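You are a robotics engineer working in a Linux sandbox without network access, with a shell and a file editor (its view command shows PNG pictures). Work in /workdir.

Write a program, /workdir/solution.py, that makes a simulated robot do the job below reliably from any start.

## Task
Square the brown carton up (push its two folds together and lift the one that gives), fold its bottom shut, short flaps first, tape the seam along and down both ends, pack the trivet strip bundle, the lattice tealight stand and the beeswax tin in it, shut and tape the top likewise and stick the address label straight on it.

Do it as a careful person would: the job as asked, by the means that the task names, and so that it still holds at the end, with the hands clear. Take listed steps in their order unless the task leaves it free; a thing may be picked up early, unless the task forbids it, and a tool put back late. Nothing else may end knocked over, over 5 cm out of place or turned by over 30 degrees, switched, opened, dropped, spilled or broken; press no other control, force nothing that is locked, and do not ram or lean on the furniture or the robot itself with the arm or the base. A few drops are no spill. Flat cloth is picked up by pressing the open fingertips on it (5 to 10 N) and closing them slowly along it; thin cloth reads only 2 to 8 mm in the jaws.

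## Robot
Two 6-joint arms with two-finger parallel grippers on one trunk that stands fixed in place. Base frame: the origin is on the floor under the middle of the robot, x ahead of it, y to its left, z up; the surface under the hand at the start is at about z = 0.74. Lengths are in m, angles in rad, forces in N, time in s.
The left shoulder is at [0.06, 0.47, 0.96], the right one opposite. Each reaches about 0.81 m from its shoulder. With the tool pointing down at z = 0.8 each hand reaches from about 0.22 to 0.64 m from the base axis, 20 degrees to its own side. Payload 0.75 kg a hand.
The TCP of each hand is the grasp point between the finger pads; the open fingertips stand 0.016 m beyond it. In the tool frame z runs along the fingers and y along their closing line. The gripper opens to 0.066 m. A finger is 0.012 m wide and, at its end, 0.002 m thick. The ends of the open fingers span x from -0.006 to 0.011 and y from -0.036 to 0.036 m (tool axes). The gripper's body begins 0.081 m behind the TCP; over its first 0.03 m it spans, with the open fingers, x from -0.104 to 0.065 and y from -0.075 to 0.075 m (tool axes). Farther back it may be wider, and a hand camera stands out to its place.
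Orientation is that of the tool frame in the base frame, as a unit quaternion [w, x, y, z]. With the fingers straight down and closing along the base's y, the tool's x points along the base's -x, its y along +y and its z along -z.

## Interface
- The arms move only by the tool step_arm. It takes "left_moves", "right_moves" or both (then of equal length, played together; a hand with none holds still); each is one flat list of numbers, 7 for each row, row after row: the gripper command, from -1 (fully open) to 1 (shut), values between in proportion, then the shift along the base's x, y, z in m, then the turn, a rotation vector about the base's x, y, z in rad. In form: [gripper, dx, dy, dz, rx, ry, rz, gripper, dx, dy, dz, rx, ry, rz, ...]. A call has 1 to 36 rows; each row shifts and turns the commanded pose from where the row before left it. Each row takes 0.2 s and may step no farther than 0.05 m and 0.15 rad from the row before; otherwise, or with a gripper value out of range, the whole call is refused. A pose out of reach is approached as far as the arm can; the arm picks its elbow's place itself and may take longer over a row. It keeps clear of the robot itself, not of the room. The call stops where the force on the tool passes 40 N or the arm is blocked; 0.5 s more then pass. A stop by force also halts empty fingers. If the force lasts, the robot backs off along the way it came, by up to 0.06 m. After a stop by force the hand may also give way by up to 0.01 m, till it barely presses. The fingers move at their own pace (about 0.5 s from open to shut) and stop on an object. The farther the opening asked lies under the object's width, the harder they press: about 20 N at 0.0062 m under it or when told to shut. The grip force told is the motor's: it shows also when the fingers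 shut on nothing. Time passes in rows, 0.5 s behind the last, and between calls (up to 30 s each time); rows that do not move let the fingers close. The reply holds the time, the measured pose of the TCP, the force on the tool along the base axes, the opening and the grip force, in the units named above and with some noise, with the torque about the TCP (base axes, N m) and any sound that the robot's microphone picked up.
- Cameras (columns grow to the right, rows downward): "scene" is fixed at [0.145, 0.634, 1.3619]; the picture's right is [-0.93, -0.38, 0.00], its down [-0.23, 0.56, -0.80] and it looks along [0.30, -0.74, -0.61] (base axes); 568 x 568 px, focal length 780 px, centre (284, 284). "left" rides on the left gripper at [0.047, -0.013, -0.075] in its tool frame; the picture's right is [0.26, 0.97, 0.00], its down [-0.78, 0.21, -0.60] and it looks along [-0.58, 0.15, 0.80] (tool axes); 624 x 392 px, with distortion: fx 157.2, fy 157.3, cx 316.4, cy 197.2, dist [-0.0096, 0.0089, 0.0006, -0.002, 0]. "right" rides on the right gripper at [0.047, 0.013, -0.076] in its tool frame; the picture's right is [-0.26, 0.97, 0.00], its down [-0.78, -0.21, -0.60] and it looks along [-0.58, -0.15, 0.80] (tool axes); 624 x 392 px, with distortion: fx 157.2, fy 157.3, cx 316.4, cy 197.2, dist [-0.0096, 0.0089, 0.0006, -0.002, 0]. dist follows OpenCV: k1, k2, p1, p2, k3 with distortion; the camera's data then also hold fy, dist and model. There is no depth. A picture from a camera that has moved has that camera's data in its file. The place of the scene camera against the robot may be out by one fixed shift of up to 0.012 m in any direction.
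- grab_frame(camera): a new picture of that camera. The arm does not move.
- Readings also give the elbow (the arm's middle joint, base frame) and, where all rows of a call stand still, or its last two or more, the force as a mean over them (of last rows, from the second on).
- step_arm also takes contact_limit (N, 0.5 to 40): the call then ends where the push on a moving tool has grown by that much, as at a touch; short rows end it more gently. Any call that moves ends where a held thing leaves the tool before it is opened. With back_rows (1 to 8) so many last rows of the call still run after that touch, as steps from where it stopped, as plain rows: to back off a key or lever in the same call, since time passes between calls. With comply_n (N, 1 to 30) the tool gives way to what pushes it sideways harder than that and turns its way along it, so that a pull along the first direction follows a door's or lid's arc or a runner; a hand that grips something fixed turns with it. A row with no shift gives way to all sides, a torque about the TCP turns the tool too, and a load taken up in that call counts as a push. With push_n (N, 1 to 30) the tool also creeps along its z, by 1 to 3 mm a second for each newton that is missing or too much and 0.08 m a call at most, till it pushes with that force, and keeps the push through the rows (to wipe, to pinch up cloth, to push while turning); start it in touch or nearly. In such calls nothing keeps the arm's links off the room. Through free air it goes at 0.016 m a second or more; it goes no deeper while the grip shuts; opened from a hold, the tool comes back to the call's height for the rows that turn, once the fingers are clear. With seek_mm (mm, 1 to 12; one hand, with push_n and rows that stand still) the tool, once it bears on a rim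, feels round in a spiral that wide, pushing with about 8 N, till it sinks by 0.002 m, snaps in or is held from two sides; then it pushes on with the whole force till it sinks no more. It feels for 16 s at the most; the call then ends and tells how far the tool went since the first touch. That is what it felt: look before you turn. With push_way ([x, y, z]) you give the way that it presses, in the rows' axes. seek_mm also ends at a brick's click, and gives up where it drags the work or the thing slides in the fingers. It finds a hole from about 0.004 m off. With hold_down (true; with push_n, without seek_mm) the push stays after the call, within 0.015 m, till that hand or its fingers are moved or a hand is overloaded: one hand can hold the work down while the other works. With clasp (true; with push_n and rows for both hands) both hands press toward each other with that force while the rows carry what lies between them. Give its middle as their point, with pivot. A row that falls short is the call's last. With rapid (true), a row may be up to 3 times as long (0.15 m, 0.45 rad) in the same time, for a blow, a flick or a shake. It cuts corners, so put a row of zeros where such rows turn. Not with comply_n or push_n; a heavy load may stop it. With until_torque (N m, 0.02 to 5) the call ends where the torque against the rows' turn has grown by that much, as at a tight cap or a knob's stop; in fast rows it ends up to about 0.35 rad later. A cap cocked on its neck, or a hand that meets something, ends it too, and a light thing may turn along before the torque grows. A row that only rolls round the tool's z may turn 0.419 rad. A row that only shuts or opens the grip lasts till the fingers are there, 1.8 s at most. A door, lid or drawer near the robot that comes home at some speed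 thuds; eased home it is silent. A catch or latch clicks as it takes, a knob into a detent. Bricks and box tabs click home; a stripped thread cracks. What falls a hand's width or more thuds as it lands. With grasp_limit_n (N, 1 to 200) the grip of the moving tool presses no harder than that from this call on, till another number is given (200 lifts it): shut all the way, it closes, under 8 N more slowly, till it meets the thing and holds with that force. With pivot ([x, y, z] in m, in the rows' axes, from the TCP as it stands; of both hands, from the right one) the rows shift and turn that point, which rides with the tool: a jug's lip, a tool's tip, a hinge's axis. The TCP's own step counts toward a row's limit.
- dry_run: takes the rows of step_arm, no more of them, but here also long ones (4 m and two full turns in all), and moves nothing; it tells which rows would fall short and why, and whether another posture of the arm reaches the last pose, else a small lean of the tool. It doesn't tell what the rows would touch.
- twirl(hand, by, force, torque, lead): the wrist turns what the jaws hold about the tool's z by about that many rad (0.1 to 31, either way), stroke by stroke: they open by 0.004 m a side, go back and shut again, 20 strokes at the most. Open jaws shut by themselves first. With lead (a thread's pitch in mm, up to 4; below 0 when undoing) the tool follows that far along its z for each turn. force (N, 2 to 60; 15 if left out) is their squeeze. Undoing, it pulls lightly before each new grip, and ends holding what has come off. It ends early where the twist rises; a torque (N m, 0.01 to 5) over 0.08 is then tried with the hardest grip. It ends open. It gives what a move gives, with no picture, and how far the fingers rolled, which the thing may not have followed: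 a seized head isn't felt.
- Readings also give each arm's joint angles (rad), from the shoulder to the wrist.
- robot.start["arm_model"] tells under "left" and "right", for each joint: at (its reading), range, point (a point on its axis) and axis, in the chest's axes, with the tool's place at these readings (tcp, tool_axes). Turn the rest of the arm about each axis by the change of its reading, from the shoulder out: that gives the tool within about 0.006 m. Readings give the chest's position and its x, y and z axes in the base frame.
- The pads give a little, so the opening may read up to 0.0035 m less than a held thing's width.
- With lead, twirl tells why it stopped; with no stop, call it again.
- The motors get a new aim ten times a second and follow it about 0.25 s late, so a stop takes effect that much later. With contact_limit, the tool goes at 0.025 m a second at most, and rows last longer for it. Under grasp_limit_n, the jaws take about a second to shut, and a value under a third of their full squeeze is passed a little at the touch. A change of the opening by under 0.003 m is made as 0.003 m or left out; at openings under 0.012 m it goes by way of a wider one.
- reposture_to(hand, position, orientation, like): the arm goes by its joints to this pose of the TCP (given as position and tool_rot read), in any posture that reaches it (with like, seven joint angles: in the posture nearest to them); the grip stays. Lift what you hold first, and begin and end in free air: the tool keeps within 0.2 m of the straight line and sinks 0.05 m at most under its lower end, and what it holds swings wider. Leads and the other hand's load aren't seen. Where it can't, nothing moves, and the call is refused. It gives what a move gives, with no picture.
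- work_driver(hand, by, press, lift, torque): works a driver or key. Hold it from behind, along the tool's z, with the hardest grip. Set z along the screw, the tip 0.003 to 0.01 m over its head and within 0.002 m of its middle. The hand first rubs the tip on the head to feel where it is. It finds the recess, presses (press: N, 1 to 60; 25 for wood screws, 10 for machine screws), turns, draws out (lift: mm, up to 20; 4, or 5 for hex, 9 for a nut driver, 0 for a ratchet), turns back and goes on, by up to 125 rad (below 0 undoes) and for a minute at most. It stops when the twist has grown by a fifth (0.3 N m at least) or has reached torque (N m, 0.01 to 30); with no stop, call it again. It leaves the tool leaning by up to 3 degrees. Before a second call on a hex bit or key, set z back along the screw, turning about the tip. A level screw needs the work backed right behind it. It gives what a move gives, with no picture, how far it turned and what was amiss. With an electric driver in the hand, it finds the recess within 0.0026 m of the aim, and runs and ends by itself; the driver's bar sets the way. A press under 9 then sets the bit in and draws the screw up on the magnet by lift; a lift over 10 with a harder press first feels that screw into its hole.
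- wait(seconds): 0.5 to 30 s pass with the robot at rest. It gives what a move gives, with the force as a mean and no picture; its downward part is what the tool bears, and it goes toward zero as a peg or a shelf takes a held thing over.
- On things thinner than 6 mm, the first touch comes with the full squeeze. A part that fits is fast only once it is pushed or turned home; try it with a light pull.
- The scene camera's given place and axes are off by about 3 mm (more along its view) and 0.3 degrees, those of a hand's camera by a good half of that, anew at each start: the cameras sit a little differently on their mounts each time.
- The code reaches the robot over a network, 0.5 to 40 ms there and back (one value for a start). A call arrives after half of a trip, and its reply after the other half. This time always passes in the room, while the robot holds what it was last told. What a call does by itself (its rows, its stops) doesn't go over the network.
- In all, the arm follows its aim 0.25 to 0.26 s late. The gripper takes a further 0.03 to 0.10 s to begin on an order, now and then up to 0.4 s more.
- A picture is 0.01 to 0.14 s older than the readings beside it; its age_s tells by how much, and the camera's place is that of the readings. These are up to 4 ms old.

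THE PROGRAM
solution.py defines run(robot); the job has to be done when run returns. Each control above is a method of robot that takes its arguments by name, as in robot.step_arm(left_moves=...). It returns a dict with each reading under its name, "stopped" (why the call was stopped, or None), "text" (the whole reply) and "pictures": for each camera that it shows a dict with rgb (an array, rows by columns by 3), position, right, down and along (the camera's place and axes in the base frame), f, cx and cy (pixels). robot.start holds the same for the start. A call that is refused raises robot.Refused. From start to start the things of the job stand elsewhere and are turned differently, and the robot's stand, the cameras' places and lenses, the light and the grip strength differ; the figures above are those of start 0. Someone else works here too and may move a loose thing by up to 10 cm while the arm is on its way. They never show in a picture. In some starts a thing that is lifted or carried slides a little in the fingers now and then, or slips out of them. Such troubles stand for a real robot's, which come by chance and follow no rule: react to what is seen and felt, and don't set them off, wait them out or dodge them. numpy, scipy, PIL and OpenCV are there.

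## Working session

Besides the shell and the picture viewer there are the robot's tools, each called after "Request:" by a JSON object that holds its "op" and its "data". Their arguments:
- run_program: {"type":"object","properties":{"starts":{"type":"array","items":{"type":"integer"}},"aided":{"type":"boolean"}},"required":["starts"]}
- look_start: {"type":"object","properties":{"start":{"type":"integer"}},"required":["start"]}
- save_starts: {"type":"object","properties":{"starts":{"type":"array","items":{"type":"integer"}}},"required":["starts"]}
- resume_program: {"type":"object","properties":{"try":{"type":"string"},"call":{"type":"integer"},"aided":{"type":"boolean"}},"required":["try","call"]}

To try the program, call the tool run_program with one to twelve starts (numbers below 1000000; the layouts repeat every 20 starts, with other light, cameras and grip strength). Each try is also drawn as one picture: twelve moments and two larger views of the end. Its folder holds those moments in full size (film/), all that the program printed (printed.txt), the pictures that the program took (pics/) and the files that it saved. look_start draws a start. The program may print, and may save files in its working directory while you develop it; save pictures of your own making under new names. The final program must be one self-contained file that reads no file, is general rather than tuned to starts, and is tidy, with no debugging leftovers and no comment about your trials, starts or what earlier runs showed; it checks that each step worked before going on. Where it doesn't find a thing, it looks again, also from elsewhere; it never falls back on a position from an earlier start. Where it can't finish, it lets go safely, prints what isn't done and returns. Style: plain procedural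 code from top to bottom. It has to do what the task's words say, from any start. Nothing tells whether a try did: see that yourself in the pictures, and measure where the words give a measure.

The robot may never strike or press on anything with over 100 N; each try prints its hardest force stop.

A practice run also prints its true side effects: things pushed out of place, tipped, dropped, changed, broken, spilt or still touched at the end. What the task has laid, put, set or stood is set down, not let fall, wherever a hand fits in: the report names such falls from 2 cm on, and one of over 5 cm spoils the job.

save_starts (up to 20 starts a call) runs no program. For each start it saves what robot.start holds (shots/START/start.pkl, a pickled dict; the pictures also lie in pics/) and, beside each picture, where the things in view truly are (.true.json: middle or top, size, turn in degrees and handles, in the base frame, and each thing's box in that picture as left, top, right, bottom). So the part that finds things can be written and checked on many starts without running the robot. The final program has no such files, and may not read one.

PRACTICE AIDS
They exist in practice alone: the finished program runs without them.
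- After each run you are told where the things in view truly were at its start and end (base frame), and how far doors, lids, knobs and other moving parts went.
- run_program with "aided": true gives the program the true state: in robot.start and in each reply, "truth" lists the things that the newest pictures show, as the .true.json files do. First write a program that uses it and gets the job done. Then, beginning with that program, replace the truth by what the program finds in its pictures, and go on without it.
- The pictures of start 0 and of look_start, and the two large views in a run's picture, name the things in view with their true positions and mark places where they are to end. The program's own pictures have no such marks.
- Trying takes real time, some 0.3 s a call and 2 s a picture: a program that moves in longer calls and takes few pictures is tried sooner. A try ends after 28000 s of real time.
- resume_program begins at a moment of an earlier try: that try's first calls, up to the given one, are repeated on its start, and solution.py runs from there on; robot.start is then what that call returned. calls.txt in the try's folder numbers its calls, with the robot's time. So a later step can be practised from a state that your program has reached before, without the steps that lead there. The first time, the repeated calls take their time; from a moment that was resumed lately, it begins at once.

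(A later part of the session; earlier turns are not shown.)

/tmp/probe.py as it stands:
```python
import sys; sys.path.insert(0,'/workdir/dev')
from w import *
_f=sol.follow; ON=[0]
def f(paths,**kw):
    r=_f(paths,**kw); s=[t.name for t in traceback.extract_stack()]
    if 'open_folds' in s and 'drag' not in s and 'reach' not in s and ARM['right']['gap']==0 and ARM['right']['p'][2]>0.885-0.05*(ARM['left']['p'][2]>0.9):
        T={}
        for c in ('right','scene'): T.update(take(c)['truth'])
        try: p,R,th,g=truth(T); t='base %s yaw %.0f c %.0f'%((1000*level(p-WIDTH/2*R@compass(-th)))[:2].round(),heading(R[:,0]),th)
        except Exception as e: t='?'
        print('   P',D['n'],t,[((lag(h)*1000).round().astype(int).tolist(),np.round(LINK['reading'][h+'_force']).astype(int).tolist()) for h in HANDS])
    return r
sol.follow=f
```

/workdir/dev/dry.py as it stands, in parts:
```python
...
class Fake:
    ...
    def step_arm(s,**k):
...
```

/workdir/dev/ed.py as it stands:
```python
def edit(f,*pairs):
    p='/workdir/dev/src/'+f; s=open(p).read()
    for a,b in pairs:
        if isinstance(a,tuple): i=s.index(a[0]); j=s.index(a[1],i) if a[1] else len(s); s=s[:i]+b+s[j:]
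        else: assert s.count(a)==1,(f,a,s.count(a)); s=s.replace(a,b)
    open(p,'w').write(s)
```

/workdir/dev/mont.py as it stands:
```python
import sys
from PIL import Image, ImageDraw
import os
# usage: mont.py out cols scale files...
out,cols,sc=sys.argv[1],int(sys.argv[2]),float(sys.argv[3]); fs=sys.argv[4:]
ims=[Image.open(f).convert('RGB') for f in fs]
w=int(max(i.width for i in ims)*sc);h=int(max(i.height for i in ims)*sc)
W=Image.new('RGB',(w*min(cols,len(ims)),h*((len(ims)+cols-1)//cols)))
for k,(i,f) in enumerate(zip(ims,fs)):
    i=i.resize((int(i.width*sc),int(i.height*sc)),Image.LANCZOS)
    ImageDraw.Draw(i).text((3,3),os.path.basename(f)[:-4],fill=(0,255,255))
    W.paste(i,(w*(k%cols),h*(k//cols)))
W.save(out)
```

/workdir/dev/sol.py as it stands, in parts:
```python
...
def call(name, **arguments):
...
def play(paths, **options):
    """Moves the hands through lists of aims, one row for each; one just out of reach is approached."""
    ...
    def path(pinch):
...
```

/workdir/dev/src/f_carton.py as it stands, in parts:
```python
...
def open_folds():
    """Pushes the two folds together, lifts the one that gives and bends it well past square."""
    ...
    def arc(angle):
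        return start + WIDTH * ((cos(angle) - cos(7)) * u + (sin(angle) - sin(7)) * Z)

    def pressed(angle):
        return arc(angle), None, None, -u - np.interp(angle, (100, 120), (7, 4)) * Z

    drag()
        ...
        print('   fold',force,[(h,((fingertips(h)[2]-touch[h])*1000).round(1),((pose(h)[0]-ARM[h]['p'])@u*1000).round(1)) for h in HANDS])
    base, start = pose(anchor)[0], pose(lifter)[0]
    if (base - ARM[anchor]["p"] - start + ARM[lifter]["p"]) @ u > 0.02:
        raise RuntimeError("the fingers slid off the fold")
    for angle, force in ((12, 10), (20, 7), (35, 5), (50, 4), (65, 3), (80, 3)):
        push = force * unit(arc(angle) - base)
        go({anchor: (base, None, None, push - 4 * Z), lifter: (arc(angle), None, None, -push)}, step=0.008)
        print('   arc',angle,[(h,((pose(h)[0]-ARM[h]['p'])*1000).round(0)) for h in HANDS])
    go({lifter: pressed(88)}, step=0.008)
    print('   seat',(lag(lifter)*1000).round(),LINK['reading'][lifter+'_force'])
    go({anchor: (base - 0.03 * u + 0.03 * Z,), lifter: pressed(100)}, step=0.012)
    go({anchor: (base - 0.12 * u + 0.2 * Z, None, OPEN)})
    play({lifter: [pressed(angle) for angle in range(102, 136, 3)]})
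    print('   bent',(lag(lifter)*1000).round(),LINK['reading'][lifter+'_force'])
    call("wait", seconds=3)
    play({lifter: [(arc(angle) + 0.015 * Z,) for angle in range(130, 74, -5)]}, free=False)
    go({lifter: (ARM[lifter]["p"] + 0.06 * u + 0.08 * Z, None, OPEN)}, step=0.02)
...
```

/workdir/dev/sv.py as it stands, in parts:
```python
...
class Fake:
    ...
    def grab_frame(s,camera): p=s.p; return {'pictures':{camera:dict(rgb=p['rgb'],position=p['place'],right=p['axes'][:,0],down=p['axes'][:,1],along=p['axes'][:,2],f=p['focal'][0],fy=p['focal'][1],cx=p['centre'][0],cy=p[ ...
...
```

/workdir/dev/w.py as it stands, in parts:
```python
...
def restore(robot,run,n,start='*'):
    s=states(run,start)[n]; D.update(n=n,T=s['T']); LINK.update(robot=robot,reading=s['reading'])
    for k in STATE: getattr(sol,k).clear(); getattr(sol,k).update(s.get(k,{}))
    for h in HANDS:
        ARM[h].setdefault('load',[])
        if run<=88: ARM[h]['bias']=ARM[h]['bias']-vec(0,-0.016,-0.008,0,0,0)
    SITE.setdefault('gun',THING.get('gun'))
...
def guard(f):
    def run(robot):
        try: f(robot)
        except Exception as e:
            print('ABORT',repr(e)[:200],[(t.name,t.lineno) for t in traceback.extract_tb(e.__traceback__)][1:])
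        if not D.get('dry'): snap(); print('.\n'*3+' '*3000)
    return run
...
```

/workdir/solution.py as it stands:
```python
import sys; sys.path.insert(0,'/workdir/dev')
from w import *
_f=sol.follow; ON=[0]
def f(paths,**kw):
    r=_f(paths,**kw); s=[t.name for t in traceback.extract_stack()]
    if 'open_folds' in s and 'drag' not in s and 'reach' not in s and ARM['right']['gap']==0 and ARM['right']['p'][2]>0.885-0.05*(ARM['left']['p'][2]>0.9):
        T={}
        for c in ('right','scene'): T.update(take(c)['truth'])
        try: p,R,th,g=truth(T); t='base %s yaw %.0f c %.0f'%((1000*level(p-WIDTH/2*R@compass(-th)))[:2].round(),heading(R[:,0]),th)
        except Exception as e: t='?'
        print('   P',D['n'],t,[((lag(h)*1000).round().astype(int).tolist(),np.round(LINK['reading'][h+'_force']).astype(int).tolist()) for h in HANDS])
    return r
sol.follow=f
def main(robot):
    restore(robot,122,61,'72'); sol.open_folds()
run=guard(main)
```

```bash
cd /workdir; cat dev/src/i_pack.py; sed -n '/^def open_folds/,/^def roll_over/p' runs/121_start73/solution.py | tail -32
```

```text
# ---------------------------------------------------------------- packing

SLOTS = {"trivet": ((0.02, 0.023), (-0.02, 0.023), (-0.026, 0.023), (0.02, 0.02), (-0.02, 0.02)),
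         "tin": ((-0.04, -0.036), (-0.036, -0.036)), "stand": ((0.028, -0.035), (0.033, -0.035))}


def finger_at(hand, point):
    """Shut fingertips by a long flap, a little to the left of the given point, where both arms reach."""
    slant = 0.15 * hinge(long_flaps()[hand])[1] - (0.7 if hand == "left" else -0.4) * seamwise()
    return *tip_at(point - 0.04 * seamwise(), frame(-Z - slant, Z + 0.5 * SIDE[hand] * X)), 0


def lever(aim, angles, force):
    """Leads the long flaps through the angles, each hand pushing as hard as its flap turns out to need."""
    forces = dict.fromkeys(HANDS, force)
    for angle in angles:
        ways = {hand: np.sign(angles[0] - angles[-1]) * on_flap(long_flaps()[hand], angle, 0)[1] for hand in HANDS}
        go({hand: (*aim(hand, angle), forces[hand] * ways[hand]) for hand in HANDS}, step=0.004, free=False)
        for hand in HANDS:
            forces[hand] = np.clip(forces[hand] - ways[hand] @ lag(hand) / softness(hand, ways[hand]), 0, 10)
        print('   lever',round(angle),[(round(forces[h],1),(lag(h)*1000).round(0)) for h in HANDS])


def splay():
    """Bends the long flaps outward and holds them there, so that a hand fits in between."""
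    def aim(hand, angle, back=0.0, up=0.0):
        point, normal = on_flap(long_flaps()[hand], max(angle, -88) if hand == "left" else angle, 0.054)
        return finger_at(hand, point - (0.004 + back) * normal + up * Z)

    approach(lambda hand: [aim(hand, 0, 0.015, 0.04), aim(hand, -100)], 0.05, slide=0.001)
    first = max(carton()[3][upper_flaps()[:2]])
    go(both(aim, first, 0.018, 0.04))
    go(both(aim, first, 0.018), step=0.015)
    settle(*HANDS, within=0.002)
    go(both(aim, first), step=0.006, free=False)
    lever(aim, np.linspace(first, -100, 16)[1:], 1.5)
    call("wait", seconds=30)
    play({hand: [(*aim(hand, a, 0.002), (a + 55) / 15 * Z) for a in range(-95, -54, 8)]
          + [aim(hand, -40, 0.015, up) for up in (0.01, 0.04)] for hand in HANDS}, free=False)
    go({hand: (*aim(hand, -40, 0.015, 0.07)[:2], OPEN) for hand in HANDS})
    expect(flaps=dict(zip(long_flaps().values(), (-54, -62))))
    look(slide=0.006, yaw=3, flaps=dict.fromkeys(long_flaps().values(), 6))
    check_flaps(long_flaps().values(), -90, -38)


def unsplay():
    """Lifts the long flaps by their free edges and bends them back until they lean out only a little."""
    def aim(hand, angle, back=0.0, up=0.0):
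        flap = long_flaps()[hand]
        angle = max(angle, carton()[3][flap])
        out = 0.006 + back + 0.018 * sin(max(angle, 0))
        return finger_at(hand, on_flap(flap, angle, FLAP)[0] + out * hinge(flap)[1] + (up - 0.016) * Z)

    if carton()[3][upper_flaps()[:2]].max() > -1:
        splay()
    first = min(carton()[3][upper_flaps()[:2]])
    approach(lambda hand: [aim(hand, first, 0.012, 0.04), aim(hand, 30)], 0.05, slide=0.001)
    go(both(aim, first, 0.012, 0.04))
    go(both(aim, first, 0.012), step=0.015)
    settle(*HANDS, within=0.002)
    go(both(aim, first), step=0.006, free=False)
    lever(aim, np.linspace(first, 9, 12)[1:], 0)
    go(both(aim, -10, 0.01), step=0.006, free=False)
    go({hand: (*aim(hand, -10, 0.012, 0.06)[:2], OPEN) for hand in HANDS})
    expect(flaps=dict.fromkeys(long_flaps().values(), -10))
    look(slide=0.004, yaw=3, flaps=dict.fromkeys(long_flaps().values(), 6))
    check_flaps(long_flaps().values(), -25, -1)


def slots(name):
    """The free ones of a good's usual places in the carton, or else any that are free."""
    def free(offsets):
        places = [(level(p) + along * seamwise() + across * away(R) + FLOOR * Z, heading(seamwise()))
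                  for along, across in offsets]
        return [(place, yaw) for place, yaw in places
                if clearance(outline(body(name, place + 0.008 * Z, yaw)), boxes) > 0.003]

    (p, R, _, _), boxes = carton(), obstacles(name)
    anywhere = itertools.product(np.linspace(-0.06, 0.06, 7), (-0.036, -0.018, 0, 0.018, 0.036))
    return free(SLOTS[name]) or free(sorted(anywhere, key=lambda offset: np.hypot(*vec(*offset) - SLOTS[name][0])))


def stepping_stones(name):
    """Places on the table from where the right hand can carry a good into the carton."""
    boxes = obstacles(name)
    landings = {lean: sorted((g for slot in slots(name) for g in grasps("right", name, *slot, lean, boxes)),
                             key=lambda g: -g[0]) for lean in LEANS}
    near = itertools.islice(table_places(name, level(carton()[0]) + vec(-0.05, 0.2, 0)), 80)
    usable = (place for place in near if any(
        route("right", name, place, grasps("right", name, *place, lean, boxes), ends, boxes)[0] > 0.0045
        for lean, ends in landings.items() if ends))
    return itertools.islice(usable, 12)


def pack():
    """Sets the goods down side by side on the carton's floor, the trivet first if it can be."""
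    def pack_one(name):
        if not carry(name, lambda: slots(name)) and not in_carton(THING[name][0]):
            if bring(name, lambda: stepping_stones(name)):
                carry(name, lambda: slots(name))
        return in_carton(THING[name][0])

    go_home(*HANDS)
    for _ in SLOTS:
        waiting = [name for name in SLOTS if not in_carton(THING[name][0])]
        if waiting and not any(pack_one(name) for name in waiting):
            slide_clear(waiting[0])
            if not pack_one(waiting[0]):
                raise RuntimeError(f"the {waiting[0]} cannot be brought into the carton")


    touch = {hand: fingertips(hand)[2] for hand in HANDS}
    height = {anchor: touch[anchor] + 0.001, lifter: touch[lifter] + 0.006}
    for _ in range(7):
        go(both(beside, 0.016, TABLE + 0.02), step=0.01, free=False)
        go(squeeze(0.016, 0), step=0.005, free=False)
        go(squeeze(0.001, 2), step=0.004, free=False)
        too_high = {anchor: max(fingertips(anchor)[2] - touch[anchor] - 0.001, 0),
                    lifter: fingertips(lifter)[2] - touch[lifter] - 0.006}
        if max(map(abs, too_high.values())) < 0.0009:
            break
        height = {hand: height[hand] - 0.8 * too_high[hand] for hand in HANDS}
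    for force, lift in ((10, 0), (14, 0.012)):
        go(squeeze(0.001, force, lift), step=0.004, still=2 * (lift > 0))
    base, start = pose(anchor)[0], pose(lifter)[0]
    if (base - ARM[anchor]["p"] - start + ARM[lifter]["p"]) @ u > 0.02:
        raise RuntimeError("the fingers slid off the fold")
    for angle, force in ((12, 10), (20, 7), (35, 5), (50, 4), (65, 3), (80, 3)):
        push = force * unit(arc(angle) - base)
        go({anchor: (base, None, None, push - 4 * Z), lifter: (arc(angle), None, None, -push)}, step=0.008)
    go({lifter: (arc(88), None, None, -u - 7 * Z)}, step=0.008)
    go({anchor: (base - 0.03 * u + 0.03 * Z,)})
    go({anchor: (base - 0.12 * u + 0.2 * Z, None, OPEN)})
    play({lifter: [(arc(angle), None, None, -u - np.interp(angle, (100, 120), (7, 4)) * Z)
                   for angle in range(90, 136, 3)]})
    call("wait", seconds=3)
    play({lifter: [(arc(angle) + 0.015 * Z,) for angle in np.arange(130, 74, -5)]}, free=False)
    go({lifter: (ARM[lifter]["p"] + 0.06 * u + 0.08 * Z, None, OPEN)}, step=0.02)
    expect(level(p) - WIDTH / 2 * (1 - cos(83)) * u + (TABLE + CARD + WIDTH / 2 * sin(83)) * Z, corner=83)
    look(unless=(p, R, 2), slide=0.01, yaw=3, corner=5, rise=0.001, flaps=dict.fromkeys(range(8), 1))


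def roll_over(plan, top):
```

View /workdir/runs/121_start75/film.png

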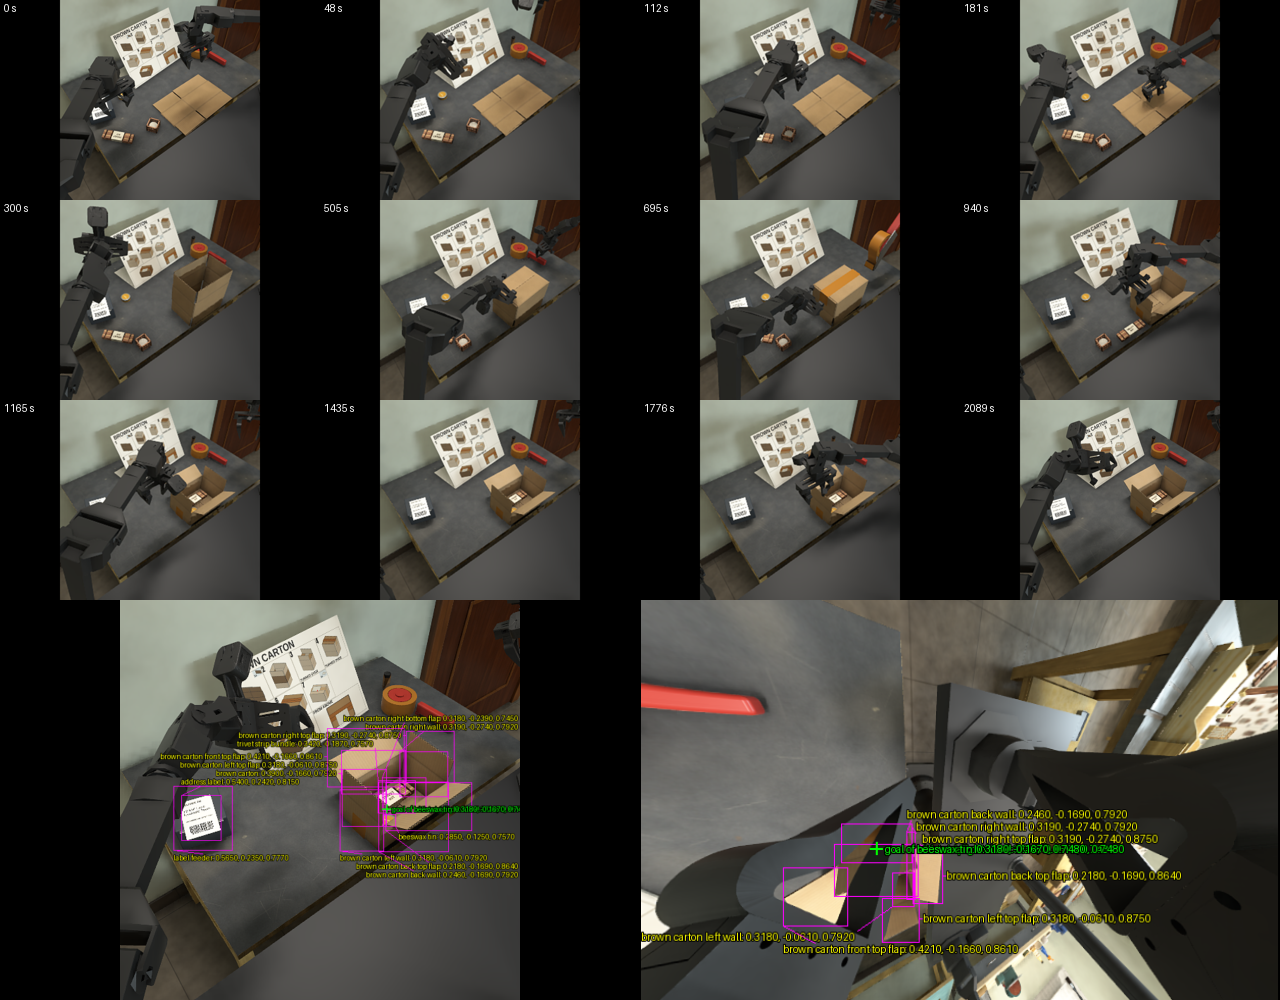

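```bash
cd /workdir; wc -l runs/121_start75/calls.txt; head -5 runs/121_start75/calls.txt; ls runs/121_start75/pics | grep png | wc -l; ls runs/121_start75/pics | grep png | tail -130 | tr '\n' ' '; grep -n -i "thud\|heard\|left the\|stop" runs/121_start75/calls.txt | head
```

```text
921 runs/121_start75/calls.txt
1 4.4 s step_arm
2 7.3 s step_arm
3 7.3 s grab_frame
4 11.3 s step_arm
5 11.4 s grab_frame
191
336_right.png 339_left.png 340_right.png 349_left.png 350_right.png 355_left.png 360_left.png 362_right.png 368_right.png 370_right.png 374_right.png 385_right.png 389_right.png 393_right.png 399_right.png 412_left.png 413_right.png 427_left.png 428_right.png 432_left.png 433_right.png 446_left.png 447_right.png 453_left.png 454_right.png 464_left.png 465_right.png 468_left.png 469_right.png 495_left.png 496_right.png 501_left.png 519_right.png 525_right.png 539_left.png 559_right.png 565_right.png 578_left.png 594_right.png 606_left.png 609_left.png 613_right.png 618_right.png 632_left.png 635_left.png 640_right.png 644_right.png 648_left.png 651_left.png 655_left.png 658_left.png 662_right.png 665_right.png 669_right.png 672_right.png 675_right.png 679_right.png 682_right.png 693_left.png 694_right.png 700_right.png 707_left.png 710_left.png 714_right.png 718_right.png 722_left.png 725_left.png 728_left.png 731_left.png 736_right.png 739_right.png 743_right.png 746_right.png 749_right.png 752_right.png 755_right.png 767_left.png 768_right.png 774_right.png 780_left.png 783_left.png 787_right.png 791_right.png 795_left.png 799_left.png 802_left.png 805_left.png 809_right.png 812_right.png 816_right.png 819_right.png 822_right.png 825_right.png 829_right.png 840_left.png 841_right.png 847_right.png 853_left.png 856_left.png 860_right.png 865_right.png 869_left.png 872_left.png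 875_left.png 878_left.png 882_right.png 885_right.png 889_right.png 892_right.png 895_right.png 899_right.png 902_right.png 913_left.png 914_right.png 920_right.png 926_left.png 929_left.png 933_right.png 937_right.png 942_left.png 945_left.png 948_left.png 951_left.png 955_right.png 958_right.png 962_right.png 965_right.png 969_right.png 972_right.png 975_right.png 
```

```bash
cd /workdir; awk '$2>900 && $2<1110' runs/121_start75/calls.txt | awk '{printf "%s:%s:%s ", $1,$2,substr($4,1,4)}'; echo; cd runs/121_start75/pics; ls | grep png | awk -F_ '$1>=500 && $1<=660' | tr '\n' ' '; cat 594_right.json | head -30
```

```text
451:903.4:step 452:905.0:step 453:905.0:grab 454:906.0:step 455:906.8:step 456:907.5:step 457:908.3:step 458:909.8:step 459:912.7:step 460:914.5:step 461:921.8:step 462:923.8:step 463:924.9:step 464:926.1:step 465:928.8:step 466:930.8:step 467:933.4:step 468:940.4:step 469:941.9:step 470:942.0:grab 471:943.0:step 472:944.5:step 473:947.5:step 474:950.2:step 475:952.7:step 476:952.8:grab 477:953.9:step 478:955.6:step 479:956.3:step 480:957.9:step 481:958.6:step 482:959.4:step 483:960.5:step 484:961.6:step 485:964.4:step 486:967.1:step 487:972.6:step 488:980.4:step 489:981.7:step 490:981.8:grab 491:982.6:step 492:983.3:step 493:984.1:step 494:984.8:step 495:986.3:step 496:989.1:step 497:990.5:step 498:995.7:step 499:996.4:step 500:997.4:step 501:998.1:step 502:999.2:step 503:1000.4:step 504:1003.1:step 505:1005.1:step 506:1008.6:step 507:1015.4:step 508:1016.7:step 509:1016.8:grab 510:1017.6:step 511:1019.1:step 512:1021.6:step 513:1024.9:step 514:1027.3:step 515:1027.4:grab 516:1029.5:step 517:1031.3:step 518:1032.5:step 519:1034.1:step 520:1035.2:step 521:1036.3:step 522:1039.1:step 523:1041.6:step 524:1043.8:step 525:1050.3:step 526:1051.9:step 527:1051.9:grab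 528:1052.8:step 529:1053.6:step 530:1054.3:step 531:1055.8:step 532:1058.2:step 533:1059.1:step 534:1062.5:step 535:1063.4:step 536:1064.5:step 537:1065.7:step 538:1068.4:step 539:1070.4:step 540:1073.2:step 541:1079.5:step 542:1081.1:step 543:1081.1:grab 544:1082.0:step 545:1083.6:step 546:1086.1:step 547:1088.3:step 548:1089.2:step 549:1091.0:step 550:1094.9:step 551:1096.1:step 552:1103.8:step 553:1107.2:step 554:1107.2:grab 555:1109.2:step 
501_left.png 519_right.png 525_right.png 539_left.png 559_right.png 565_right.png 578_left.png 594_right.png 606_left.png 609_left.png 613_right.png 618_right.png 632_left.png 635_left.png 640_right.png 644_right.png 648_left.png 651_left.png 655_left.png 658_left.png {"position": [0.285, 0.018, 0.9313], "right": [-0.2075, -0.9763, -0.061], "down": [-0.8649, 0.154, 0.4778], "along": [-0.457, 0.1519, -0.8764], "f": 157.2, "cx": 316.4, "cy": 197.2, "fy": 157.3, "dist": [-0.0096, 0.0089, 0.0006, -0.002, 0], "model": "radial", "age_s": 0.04}
```

```bash
cd /workdir/runs/121_start75/pics; python3 /workdir/dev/mont.py /tmp/m.png 3 0.8 559_right.png 565_right.png 578_left.png 594_right.png 606_left.png 609_left.png 613_right.png 618_right.png 632_left.png; for f in 559_right 565_right 578_left 594_right 606_left; do cut -c1-200 $f.json; echo; done
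```

```text
{"position": [0.3217, 0.0172, 0.8888], "right": [-0.2173, -0.9754, 0.0367], "down": [-0.5218, 0.1479, 0.8401], "along": [-0.8249, 0.1634, -0.5412], "f": 157.2, "cx": 316.4, "cy": 197.2, "fy": 157.3, "

{"position": [0.3512, -0.1516, 1.0223], "right": [-0.22, -0.9526, -0.21], "down": [-0.5447, -0.0585, 0.8365], "along": [-0.8092, 0.2983, -0.5061], "f": 157.2, "cx": 316.4, "cy": 197.2, "fy": 157.3, "d

{"position": [0.2569, 0.1562, 0.9232], "right": [-0.2318, 0.9723, 0.0307], "down": [0.7877, 0.1692, 0.5924], "along": [0.5707, 0.1615, -0.8051], "f": 157.2, "cx": 316.4, "cy": 197.2, "fy": 157.3, "dis

{"position": [0.285, 0.018, 0.9313], "right": [-0.2075, -0.9763, -0.061], "down": [-0.8649, 0.154, 0.4778], "along": [-0.457, 0.1519, -0.8764], "f": 157.2, "cx": 316.4, "cy": 197.2, "fy": 157.3, "dist

{"position": [0.298, 0.0413, 1.0717], "right": [0.2121, -0.9769, -0.0255], "down": [-0.7746, -0.184, 0.6051], "along": [-0.5958, -0.1086, -0.7958], "f": 157.2, "cx": 316.4, "cy": 197.2, "fy": 157.3, "
```

View /tmp/m.png

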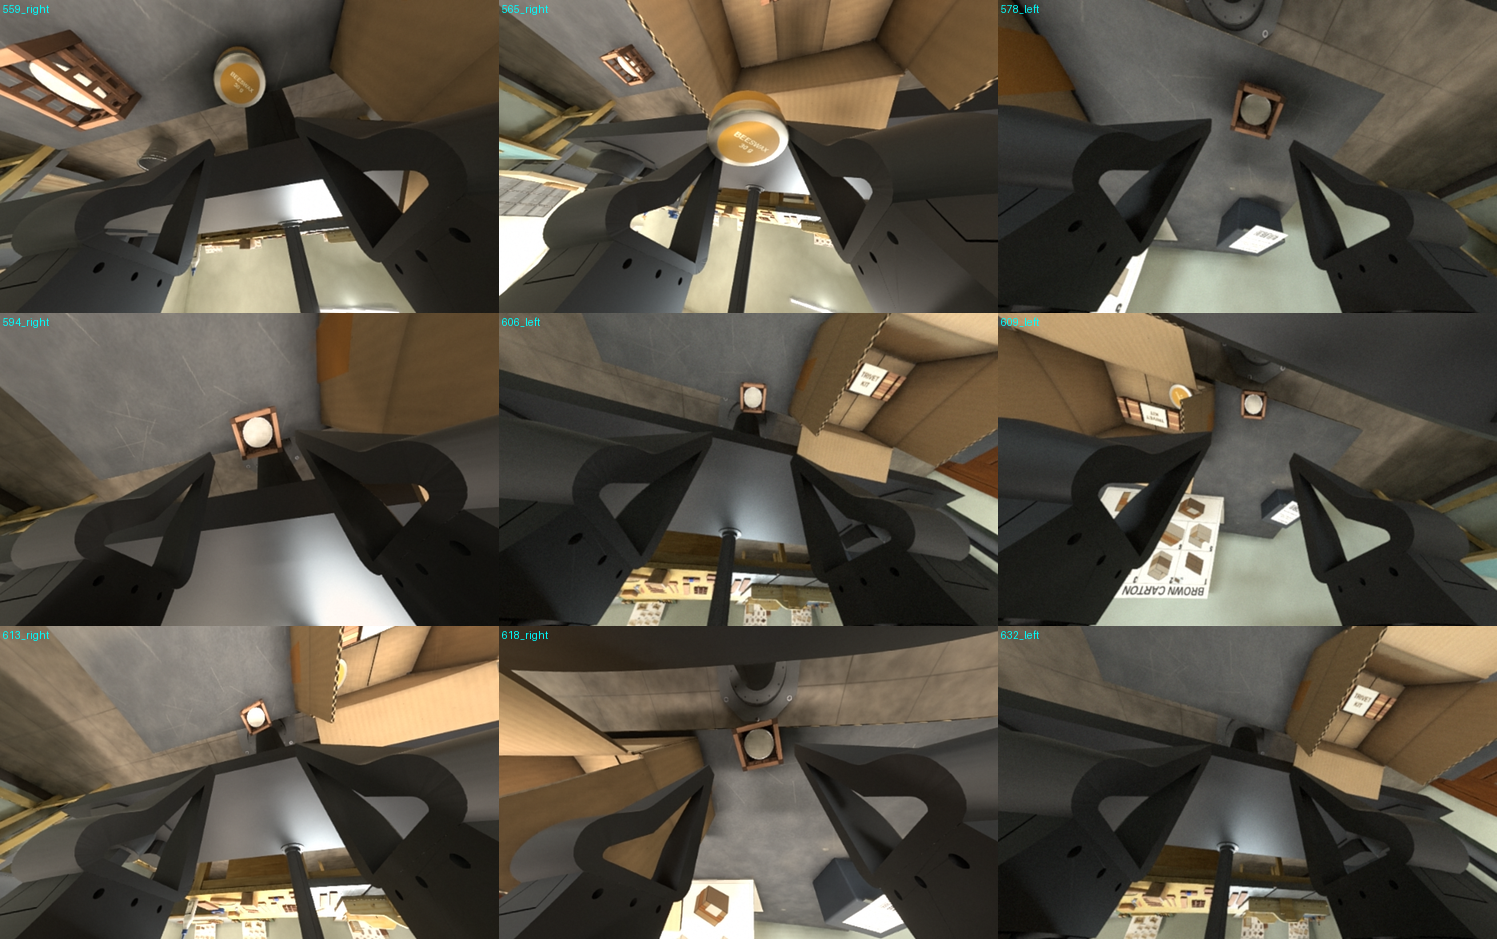

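```bash
cd /workdir; awk '$1>=543 && $1<=585' runs/121_start75/calls.txt | awk '{printf "%s:%s:%s ", $1,$2,substr($4,1,4)}'; echo; cd runs/121_start75/pics; for f in 609_left 613_right 618_right 632_left; do cut -c1-200 $f.json; echo; done; ls /workdir/runs/121_start75/; cat /workdir/dev/src/c_vision.py | head -80
```

```text
543:1081.1:grab 544:1082.0:step 545:1083.6:step 546:1086.1:step 547:1088.3:step 548:1089.2:step 549:1091.0:step 550:1094.9:step 551:1096.1:step 552:1103.8:step 553:1107.2:step 554:1107.2:grab 555:1109.2:step 556:1115.9:step 557:1116.0:grab 558:1118.0:step 559:1120.3:step 560:1125.0:step 561:1125.1:grab 562:1129.1:step 563:1138.4:step 564:1139.6:step 565:1141.0:step 566:1141.0:grab 567:1141.9:step 568:1142.7:step 569:1143.4:step 570:1144.9:step 571:1147.3:step 572:1149.7:step 573:1150.7:step 574:1152.2:step 575:1155.9:step 576:1157.1:step 577:1164.8:step 578:1165.8:step 579:1165.8:grab 580:1167.8:step 581:1174.7:step 582:1174.7:grab 583:1176.7:step 584:1179.0:step 585:1186.8:step 
{"position": [0.2092, 0.0168, 1.0715], "right": [-0.2363, 0.9714, 0.023], "down": [0.7736, 0.1738, 0.6094], "along": [0.588, 0.1618, -0.7925], "f": 157.2, "cx": 316.4, "cy": 197.2, "fy": 157.3, "dist"

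{"position": [0.3035, 0.0219, 1.0732], "right": [-0.2106, -0.9767, -0.041], "down": [-0.772, 0.1404, 0.6199], "along": [-0.5997, 0.1622, -0.7836], "f": 157.2, "cx": 316.4, "cy": 197.2, "fy": 157.3, "d

{"position": [0.2237, 0.0328, 0.9358], "right": [0.0024, 0.9995, -0.0317], "down": [0.9046, 0.0114, 0.4261], "along": [0.4263, -0.0298, -0.9041], "f": 157.2, "cx": 316.4, "cy": 197.2, "fy": 157.3, "di

{"position": [0.3094, 0.0422, 1.0733], "right": [0.2189, -0.9755, -0.0217], "down": [-0.7738, -0.187, 0.6051], "along": [-0.5944, -0.1157, -0.7958], "f": 157.2, "cx": 316.4, "cy": 197.2, "fy": 157.3, 

calls.txt
film
film.png
pics
printed.txt
solution.py
# ---------------------------------------------------------------- pictures

def ramp(values, low, high):
    return np.clip((values - low) / (high - low), 0, 1)


def colours(rgb):
    """Brightness and warmth, and how well each pixel fits each class of colour."""
    smooth = cv2.GaussianBlur(rgb.astype("f4"), (0, 0), 0.7) + 12
    light = np.log(smooth)
    tints = light[..., :2] - light[..., 1:]
    grey = np.vstack([tints[np.abs(tints).sum(-1) < 0.22][::16], np.zeros((1, 2), "f4")])
    red, yellow = np.moveaxis(tints - np.median(grey, 0), -1, 0)
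    warmth = smooth[..., 0] - smooth[..., 2]
    card = np.maximum(ramp(red + yellow, 0.15, 0.27), ramp(smooth[..., 0], 255, 262) * ramp(warmth, 25, 40))
    pinkness = red - yellow - np.median(np.r_[(red - yellow)[card > 0.9][::16], np.full(500, -0.1)])
    return {"light": smooth[..., 1], "warmth": warmth, "card": card,
            "red": ramp(red, 0.42, 0.55), "yellow": ramp(yellow - red, 0.15, 0.25),
            "wood": card * ramp(pinkness, 0.02, 0.07) * ramp(red, 0.55, 0.42),
            "white": ramp(light[..., 1], 4.95, 5.25) * (1 - card)}


def take(name):
    """A new picture, with what is needed to work out where its camera truly was."""
    shot = call("grab_frame", camera=name)["pictures"][name]
    picture = {"name": name, "rgb": shot["rgb"], **colours(shot["rgb"]), "place": vec(*shot["position"]),
               "axes": np.column_stack([shot["right"], shot["down"], shot["along"]]),
               "focal": vec(shot["f"], shot.get("fy", shot["f"])), "centre": vec(shot["cx"], shot["cy"]),
               "lens": shot.get("dist", np.zeros(5)),
               "joints": {hand: read_joints(hand) for hand in HANDS},
               "parts": {hand: ARM[hand]["load"] + hand_boxes(opening(hand)) for hand in HANDS}}
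    return {**picture, "clear": unhidden(picture)}


def unhidden(picture):
    """Which pixels of a picture the robot does not cover."""
    height, width = picture["card"].shape
    pixels = np.stack(np.meshgrid(np.arange(2, width, 4), np.arange(2, height, 4)), -1)
    rays = np.dstack([(pixels - picture["centre"]) / picture["focal"], np.ones(pixels.shape[:2])])
    covered = hidden(2 * rays.reshape(-1, 3), seen_from(robot_boxes(picture), *camera_pose(picture)))
    clear = cv2.resize(1.0 - covered.reshape(rays.shape[:2]), (width - 4, height - 4))
    return np.pad(clear, 2).astype("f4")


def camera_pose(picture, x=None):
    """Where the camera was, by the calibration x."""
    x = BELIEF["x"] if x is None else x
    name, p, R = picture["name"], picture["place"], picture["axes"]
    mount = x[MOUNT[name]]
    p, R = p + R @ mount[:3], R @ rotation(mount[3:])
    if name == "scene":
        return p, R
    read_p, read_R = forward(name, picture["joints"][name])
    true_p, true_R = forward(name, picture["joints"][name] + x[ZERO[name]])
    return true_p + true_R @ read_R.T @ (p - read_p), true_R @ read_R.T @ R


def project(picture, points):
    """The pixels of points that are given in the camera's axes."""
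    x, y = (np.clip(points[..., i] / np.maximum(points[..., 2], 1e-3), -3, 3) for i in (0, 1))
    k1, k2, p1, p2, k3 = picture["lens"]
    r2 = x * x + y * y
    k = 1 + r2 * (k1 + r2 * (k2 + r2 * k3))
    bent = [x * k + 2 * p1 * x * y + p2 * (r2 + 2 * x * x), y * k + p1 * (r2 + 2 * y * y) + 2 * p2 * x * y]
    return np.stack(bent, -1) * picture["focal"] + picture["centre"]


def in_frame(picture, points):
    pixels = project(picture, points)
    size = vec(*picture["rgb"].shape[1::-1])
    return (points[..., 2] > 0.03) & (pixels > 2).all(-1) & (pixels < size - 3).all(-1)


def lookup(image, pixels):
    flat = pixels.reshape(len(pixels), -1, 2).astype("f4")
    values = cv2.remap(image, flat, None, cv2.INTER_LINEAR, borderMode=cv2.BORDER_REPLICATE)
    return values.reshape(pixels.shape[:-1] + image.shape[2:])


# Things are modelled as boxes: (middles, axes, half sizes), one row for each box.
```

```bash
cd /workdir; cat > solution.py <<'E'
def run(robot):
    print(robot.start["text"][:700])
    for c in ("right","scene"):
        r=robot.grab_frame(camera=c)
        print([(t['name'],t['centre'],t.get('tilt')) for t in r.get('truth',[]) if 'stand' in t['name'] or 'left top' in t['name']])
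    print('.\n'*3+' '*3000)
E
```

```text
(no output)
```

Request:
{"op": "resume_program", "data": {"try": "121_start75", "call": 548, "aided": true}}

```text
start 75: the program ran to its end; ended at 1089 s after 2 calls; force stops 0; side effects: lattice tealight stand was let fall 3 cm into its place; picture: runs/127_start75/film.png
truly, at the start (base frame, m): brown carton middle [0.34, -0.105, 0.742], turned -87.0 degrees; trivet strip bundle middle [0.396, 0.238, 0.749], turned 41.0 degrees; brown carton inside top [0.295, -0.108, 0.813], turned -87.0 degrees; lattice tealight stand middle [0.342, 0.079, 0.76], turned 33.0 degrees; beeswax tin middle [0.599, 0.096, 0.75], turned 4.0 degrees; address label middle [0.54, 0.242, 0.815], turned -106.0 degrees; brown carton left wall middle [0.338, -0.07, 0.748], turned to 2.0 degrees (shut 90.0, open 0.0); brown carton left bottom flap middle [0.255, -0.074, 0.748], turned to 0.0 degrees (shut 90.0, open 0.0); brown carton front bottom flap middle [0.253, -0.11, 0.742], turned to 0.0 degrees (shut 90.0, open 0.0); label feeder middle [0.565, 0.235, 0.777], turned -106.0 degrees; brown carton left top flap middle [0.42, -0.066, 0.748], turned to 0.0 degrees (shut 90.0, open 0.0); brown carton back wall middle [0.347, -0.245, 0.751], turned to 178.0 degrees (shut 90.0, open 0.0); brown carton front top flap middle [0.426, -0.101, 0.742], turned to 0.0 degrees (shut 90.0, open 0.0); brown carton back bottom flap middle [0.261, -0.249, 0.751], turned to 0.0 degrees (shut 90.0, open 0.0); brown carton back top flap middle [0.433, -0.241, 0.751], turned to 0.0 degrees (shut 90.0, open 0.0); leaflet middle [0.731, -0.184, 0.873], turned -81.0 degrees
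truly, at the end (base frame, m): brown carton middle [0.39, -0.166, 0.792], turned -90.0 degrees; trivet strip bundle middle [0.342, -0.187, 0.757], turned -89.0 degrees; brown carton inside top [0.318, -0.167, 0.748], turned -90.0 degrees; lattice tealight stand middle [0.255, 0.028, 0.76], turned 102.0 degrees; beeswax tin middle [0.285, -0.125, 0.757], turned -150.0 degrees; address label middle [0.54, 0.242, 0.815], turned -106.0 degrees; brown carton left top flap middle [0.318, -0.061, 0.875], turned to 0.0 degrees (shut 90.0, open 0.0); brown carton left wall middle [0.318, -0.061, 0.792], turned to 89.3 degrees (shut 90.0, open 0.0); brown carton left bottom flap middle [0.318, -0.096, 0.745], turned to 89.7 degrees (shut 90.0, open 0.0); brown carton back top flap middle [0.218, -0.169, 0.864], turned to -53.3 degrees (shut 90.0, open 0.0); brown carton back wall middle [0.246, -0.169, 0.792], turned to 90.7 degrees (shut 90.0, open 0.0); brown carton back bottom flap middle [0.282, -0.169, 0.742], turned to 90.1 degrees (shut 90.0, open 0.0); brown carton front top flap middle [0.421, -0.166, 0.861], turned to -59.7 degrees (shut 90.0, open 0.0); brown carton front bottom flap middle [0.354, -0.167, 0.742], turned to 90.1 degrees (shut 90.0, open 0.0); brown carton right bottom flap middle [0.318, -0.239, 0.745], turned to 89.8 degrees (shut 90.0, open 0.0); brown carton right top flap middle [0.319, -0.274, 0.875], turned to 0.2 degrees (shut 90.0, open 0.0)
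truly, parts that move: brown carton left wall turns from 90 (shut) to 0 (open) degrees: 2 at the start, 2 to 135 on the way, 89.3 at the end; brown carton left bottom flap turns from 90 (shut) to 0 (open) degrees: 0 at the start, 0 to 139.7 on the way, 89.7 at the end; brown carton front bottom flap turns from 90 (shut) to 0 (open) degrees: 0 at the start, -0.8 to 90.4 on the way, 90.1 at the end; brown carton left top flap turns from 90 (shut) to 0 (open) degrees: 0 at the start, 0 to 0 on the way, 0 at the end; brown carton back wall turns from 90 (shut) to 0 (open) degrees: 178 at the start, 45 to 178 on the way, 90.7 at the end; brown carton front top flap turns from 90 (shut) to 0 (open) degrees: 0 at the start, -100.8 to 1.6 on the way, -59.7 at the end; brown carton back bottom flap turns from 90 (shut) to 0 (open) degrees: 0 at the start, 0 to 90.3 on the way, 90.1 at the end; brown carton back top flap turns from 90 (shut) to 0 (open) degrees: 0 at the start, -90.5 to 3 on the way, -53.3 at the end
```

```bash
cd /workdir; cat runs/127_start75/printed.txt | head -30 | cut -c1-400; ls runs/127_start75/pics | tail; tail -8 runs/127_start75/calls.txt
```

```text
time_s: 1089.2
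left_position: [0.3773, 0.4746, 1.0367]
left_tool_rot: [0.002, 0.975, -0.221, -0.022]
left_force: [-1.2, -0.3, -1.1]
left_moment: [-0.03, -0.06, -0.02]
left_finger_gap: 0.0623
left_grip_force: 0.1
left_joint angles: [-0.01, -0.106, 0.0, 1.772, -0.005, 1.518, 2.683]
left_elbow: [0.0871, 0.47, 1.265]
right_position: [0.2468, 0.0312, 0.8792]
right_tool_rot: [-0.025, 0.997, 0.026, 0.074]
right_force: [0.4, 1.5, -3.9]
right_moment: [0.03, -0.01, -0.08]
right_finger_gap: 0.066
right_grip_force: 0.0
right_joint angles: [1.26, 0.648, 0.0, 1.218, -0.136, 1.183, -1.888]
right_elbow: [0.13, -0.2529, 1.163]
right joints allow a turn about the tool's z of: [4.887, -1.047]
chest position: [
[('lattice tealight stand', [0.255, 0.028, 0.76], 0), ('brown carton left top flap', [0.318, -0.061, 0.875], None)]
[('lattice tealight stand', [0.255, 0.028, 0.76], 0), ('brown carton left top flap', [0.318, -0.061, 0.875], None)]
.
.
.
                                                                                                                                                                                                                                                                                                                                                                                                                
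601_right.json
601_right.png
602_scene.json
602_scene.png
543 1081.1 s grab_frame
544 1082.0 s step_arm
545 1083.6 s step_arm
546 1086.1 s step_arm
547 1088.3 s step_arm
548 1089.2 s step_arm
549 1089.2 s grab_frame
550 1089.3 s grab_frame
```

```bash
cd /workdir; cat > solution.py <<'E'
def run(robot):
    def tell(r): print({k:r.get(k) for k in ('time_s','stopped','heard','right_position','right_finger_gap','right_grip_force','right_force')})
    def pic():
        r=robot.grab_frame(camera='right')
        print([(t['name'],t['centre'],t.get('tilt'),t.get('yaw')) for t in r.get('truth',[]) if 'stand' in t['name']])
    tell(robot.start); pic()
    for i in range(4):
        r=robot.step_arm(right_moves=[1,0,0,0.018,0,0,0]*2); tell(r); pic()
    print('.\n'*3+' '*3000)
E
```

```text
(no output)
```

Request:
{"op": "resume_program", "data": {"try": "121_start75", "call": 546, "aided": true}}

```text
start 75: the program ran to its end; ended at 1091 s after 9 calls; force stops 0; side effects: lattice tealight stand was let fall 3 cm into its place; picture: runs/128_start75/film.png
truly, at the start (base frame, m): brown carton middle [0.34, -0.105, 0.742], turned -87.0 degrees; trivet strip bundle middle [0.396, 0.238, 0.749], turned 41.0 degrees; brown carton inside top [0.295, -0.108, 0.813], turned -87.0 degrees; lattice tealight stand middle [0.342, 0.079, 0.76], turned 33.0 degrees; beeswax tin middle [0.599, 0.096, 0.75], turned 4.0 degrees; address label middle [0.54, 0.242, 0.815], turned -106.0 degrees; brown carton left wall middle [0.338, -0.07, 0.748], turned to 2.0 degrees (shut 90.0, open 0.0); brown carton left bottom flap middle [0.255, -0.074, 0.748], turned to 0.0 degrees (shut 90.0, open 0.0); brown carton front bottom flap middle [0.253,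 -0.11, 0.742], turned to 0.0 degrees (shut 90.0, open 0.0); label feeder middle [0.565, 0.235, 0.777], turned -106.0 degrees; brown carton left top flap middle [0.42, -0.066, 0.748], turned to 0.0 degrees (shut 90.0, open 0.0); brown carton back wall middle [0.347, -0.245, 0.751], turned to 178.0 degrees (shut 90.0, open 0.0); brown carton front top flap middle [0.426, -0.101, 0.742], turned to 0.0 degrees (shut 90.0, open 0.0); brown carton back bottom flap middle [0.261, -0.249, 0.751], turned to 0.0 degrees (shut 90.0, open 0.0); brown carton back top flap middle [0.433, -0.241, 0.751], turned to 0.0 degrees (shut 90.0, open 0.0); leaflet middle [0.731, -0.184, 0.873], turned -81.0 degrees
truly, at the end (base frame, m): brown carton middle [0.39, -0.166, 0.792], turned -90.0 degrees; trivet strip bundle middle [0.342, -0.187, 0.757], turned -89.0 degrees; brown carton inside top [0.318, -0.167, 0.748], turned -90.0 degrees; lattice tealight stand middle [0.265, 0.019, 0.76], turned 101.0 degrees; beeswax tin middle [0.285, -0.125, 0.757], turned -150.0 degrees; address label middle [0.54, 0.242, 0.815], turned -106.0 degrees; brown carton left top flap middle [0.318, -0.061, 0.875], turned to 0.0 degrees (shut 90.0, open 0.0); brown carton left wall middle [0.318, -0.061, 0.792], turned to 89.3 degrees (shut 90.0, open 0.0); brown carton back top flap middle [0.218, -0.169, 0.864], turned to -53.3 degrees (shut 90.0, open 0.0); brown carton left bottom flap middle [0.318, -0.096, 0.745], turned to 89.7 degrees (shut 90.0, open 0.0); brown carton back wall middle [0.246, -0.169, 0.792], turned to 90.7 degrees (shut 90.0, open 0.0); brown carton back bottom flap middle [0.282, -0.169, 0.742], turned to 90.1 degrees (shut 90.0, open 0.0); brown carton front top flap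 middle [0.421, -0.166, 0.861], turned to -59.7 degrees (shut 90.0, open 0.0); brown carton front bottom flap middle [0.354, -0.167, 0.742], turned to 90.1 degrees (shut 90.0, open 0.0); brown carton right top flap middle [0.319, -0.274, 0.875], turned to 0.2 degrees (shut 90.0, open 0.0); brown carton right bottom flap middle [0.318, -0.239, 0.745], turned to 89.8 degrees (shut 90.0, open 0.0)
truly, parts that move: brown carton left wall turns from 90 (shut) to 0 (open) degrees: 2 at the start, 2 to 135 on the way, 89.3 at the end; brown carton left bottom flap turns from 90 (shut) to 0 (open) degrees: 0 at the start, 0 to 139.7 on the way, 89.7 at the end; brown carton front bottom flap turns from 90 (shut) to 0 (open) degrees: 0 at the start, -0.8 to 90.4 on the way, 90.1 at the end; brown carton left top flap turns from 90 (shut) to 0 (open) degrees: 0 at the start, 0 to 0 on the way, 0 at the end; brown carton back wall turns from 90 (shut) to 0 (open) degrees: 178 at the start, 45 to 178 on the way, 90.7 at the end; brown carton front top flap turns from 90 (shut) to 0 (open) degrees: 0 at the start, -100.8 to 1.6 on the way, -59.7 at the end; brown carton back bottom flap turns from 90 (shut) to 0 (open) degrees: 0 at the start, 0 to 90.3 on the way, 90.1 at the end; brown carton back top flap turns from 90 (shut) to 0 (open) degrees: 0 at the start, -90.5 to 3 on the way, -53.3 at the end
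```

```bash
cd /workdir; cat runs/128_start75/printed.txt | head -12 | cut -c1-400; ls runs/128_start75/pics | tail -10
```

```text
{'time_s': 1086.1, 'stopped': None, 'heard': None, 'right_position': [0.2484, 0.0291, 0.7781], 'right_finger_gap': 0.0515, 'right_grip_force': 9.5, 'right_force': [-0.6, -1.4, 3.6]}
[('lattice tealight stand', [0.256, 0.027, 0.76], 0, 90.0)]
{'time_s': 1087.1, 'stopped': None, 'heard': None, 'right_position': [0.2457, 0.0218, 0.7941], 'right_finger_gap': 0.0515, 'right_grip_force': 9.8, 'right_force': [0.1, 2.5, -4.9]}
[('lattice tealight stand', [0.254, 0.019, 0.776], 2, 90.0)]
{'time_s': 1089.0, 'stopped': 'stopped in row 2 (right hand): the held thing left the tool; the commanded pose is now the measured one', 'heard': None, 'right_position': [0.2464, 0.0239, 0.834], 'right_finger_gap': 0.0335, 'right_grip_force': 0.1, 'right_force': [0.0, 0.4, 0.6]}
[('lattice tealight stand', [0.265, 0.019, 0.76], 0, 101.0)]
{'time_s': 1090.2, 'stopped': None, 'heard': None, 'right_position': [0.2452, 0.0203, 0.8587], 'right_finger_gap': 0.0155, 'right_grip_force': 0.1, 'right_force': [0.2, 0.4, -3.1]}
[('lattice tealight stand', [0.265, 0.019, 0.76], 0, 101.0)]
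{'time_s': 1091.2, 'stopped': None, 'heard': None, 'right_position': [0.2453, 0.022, 0.8939], 'right_finger_gap': 0.0, 'right_grip_force': 25.7, 'right_force': [0.1, 2.0, -3.5]}
[('lattice tealight stand', [0.265, 0.019, 0.76], 0, 101.0)]
.
.
599_right.json
599_right.png
601_right.json
601_right.png
603_right.json
603_right.png
605_right.json
605_right.png
607_right.json
607_right.png
```

```bash
cd /workdir; cat > /tmp/e.py <<'E'
import sys; sys.path.insert(0,'/workdir/dev')
from ed import edit
edit('f_carton.py',
('''    def pressed(angle):
        return arc(angle), None, None, -u - np.interp(angle, (100, 120), (7, 4)) * Z
''','''    def pressed(angle, force, up=0.0):
        """The jaws are ajar, so that the upper finger alone bears on the fold."""
        return arc(angle) + 0.007 * (cos(38) * u - sin(38) * Z) + up * Z, None, 0.014, -u - force * Z
'''),
(('''    go({lifter: pressed(88)}, step=0.008)''','''    go({lifter: (ARM[lifter]["p"] + 0.06 * u + 0.08 * Z, None, OPEN)}, step=0.02)'''),
'''    go({lifter: pressed(80, 2)}, still=1)
    go({lifter: pressed(87, 7)}, step=0.008)
    print('   seat',(lag(lifter)*1000).round(),LINK['reading'][lifter+'_force'])
    felt = np.clip(lag(lifter)[2] - 0.002, 0, 0.006)
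    go({anchor: (base - 0.03 * u + 0.03 * Z,), lifter: pressed(97, 7, felt)}, step=0.012)
    go({anchor: (base - 0.12 * u + 0.2 * Z, None, OPEN)})
    play({lifter: [pressed(angle, np.interp(angle, (100, 120), (7, 4)), felt) for angle in range(99, 136, 3)]})
    print('   bent',(lag(lifter)*1000).round(),LINK['reading'][lifter+'_force'])
    call("wait", seconds=3)
    play({lifter: [(arc(angle) + (0.015 + felt) * Z, None, 0) for angle in range(130, 74, -5)]}, free=False)
'''))
E
cat dev/ed.py; python3 /tmp/e.py; sed -n '/^    for angle, force in ((12/,/^def roll_over/p' dev/src/f_carton.py
```

```text
def edit(f,*pairs):
    p='/workdir/dev/src/'+f; s=open(p).read()
    for a,b in pairs:
        if isinstance(a,tuple): i=s.index(a[0]); j=s.index(a[1],i) if a[1] else len(s); s=s[:i]+b+s[j:]
        else: assert s.count(a)==1,(f,a,s.count(a)); s=s.replace(a,b)
    open(p,'w').write(s)
    for angle, force in ((12, 10), (20, 7), (35, 5), (50, 4), (65, 3), (80, 3)):
        push = force * unit(arc(angle) - base)
        go({anchor: (base, None, None, push - 4 * Z), lifter: (arc(angle), None, None, -push)}, step=0.008)
        print('   arc',angle,[(h,((pose(h)[0]-ARM[h]['p'])*1000).round(0)) for h in HANDS])
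    go({lifter: pressed(80, 2)}, still=1)
    go({lifter: pressed(87, 7)}, step=0.008)
    print('   seat',(lag(lifter)*1000).round(),LINK['reading'][lifter+'_force'])
    felt = np.clip(lag(lifter)[2] - 0.002, 0, 0.006)
    go({anchor: (base - 0.03 * u + 0.03 * Z,), lifter: pressed(97, 7, felt)}, step=0.012)
    go({anchor: (base - 0.12 * u + 0.2 * Z, None, OPEN)})
    play({lifter: [pressed(angle, np.interp(angle, (100, 120), (7, 4)), felt) for angle in range(99, 136, 3)]})
    print('   bent',(lag(lifter)*1000).round(),LINK['reading'][lifter+'_force'])
    call("wait", seconds=3)
    play({lifter: [(arc(angle) + (0.015 + felt) * Z, None, 0) for angle in range(130, 74, -5)]}, free=False)
    go({lifter: (ARM[lifter]["p"] + 0.06 * u + 0.08 * Z, None, OPEN)}, step=0.02)
    expect(level(p) - WIDTH / 2 * (1 - cos(83)) * u + (TABLE + CARD + WIDTH / 2 * sin(83)) * Z, corner=83)
    look(unless=(p, R, 2), slide=0.01, yaw=3, corner=5, rise=0.001, flaps=dict.fromkeys(range(8), 1))


def roll_over(plan, top):
```

```bash
cd /workdir; python3 - <<'E'
import sys; sys.path.insert(0,'/workdir/dev')
from ed import edit
edit('f_carton.py',('''    go({lifter: (ARM[lifter]["p"] + 0.06 * u + 0.08 * Z, None, OPEN)}, step=0.02)
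    go({lifter: (ARM''','''XX''')) if 0 else None
E
grep -c '0.06 \* u + 0.08' dev/src/f_carton.py; dev/final; sed -i "s/ARM\['right'\]\['gap'\]==0 and/ARM['right']['gap']<0.02 and/" /tmp/probe.py; cat /tmp/probe.py - > solution.py <<'E'
def main(robot):
    restore(robot,122,61,'72'); sol.open_folds()
run=guard(main)
E
```

```text
1
```

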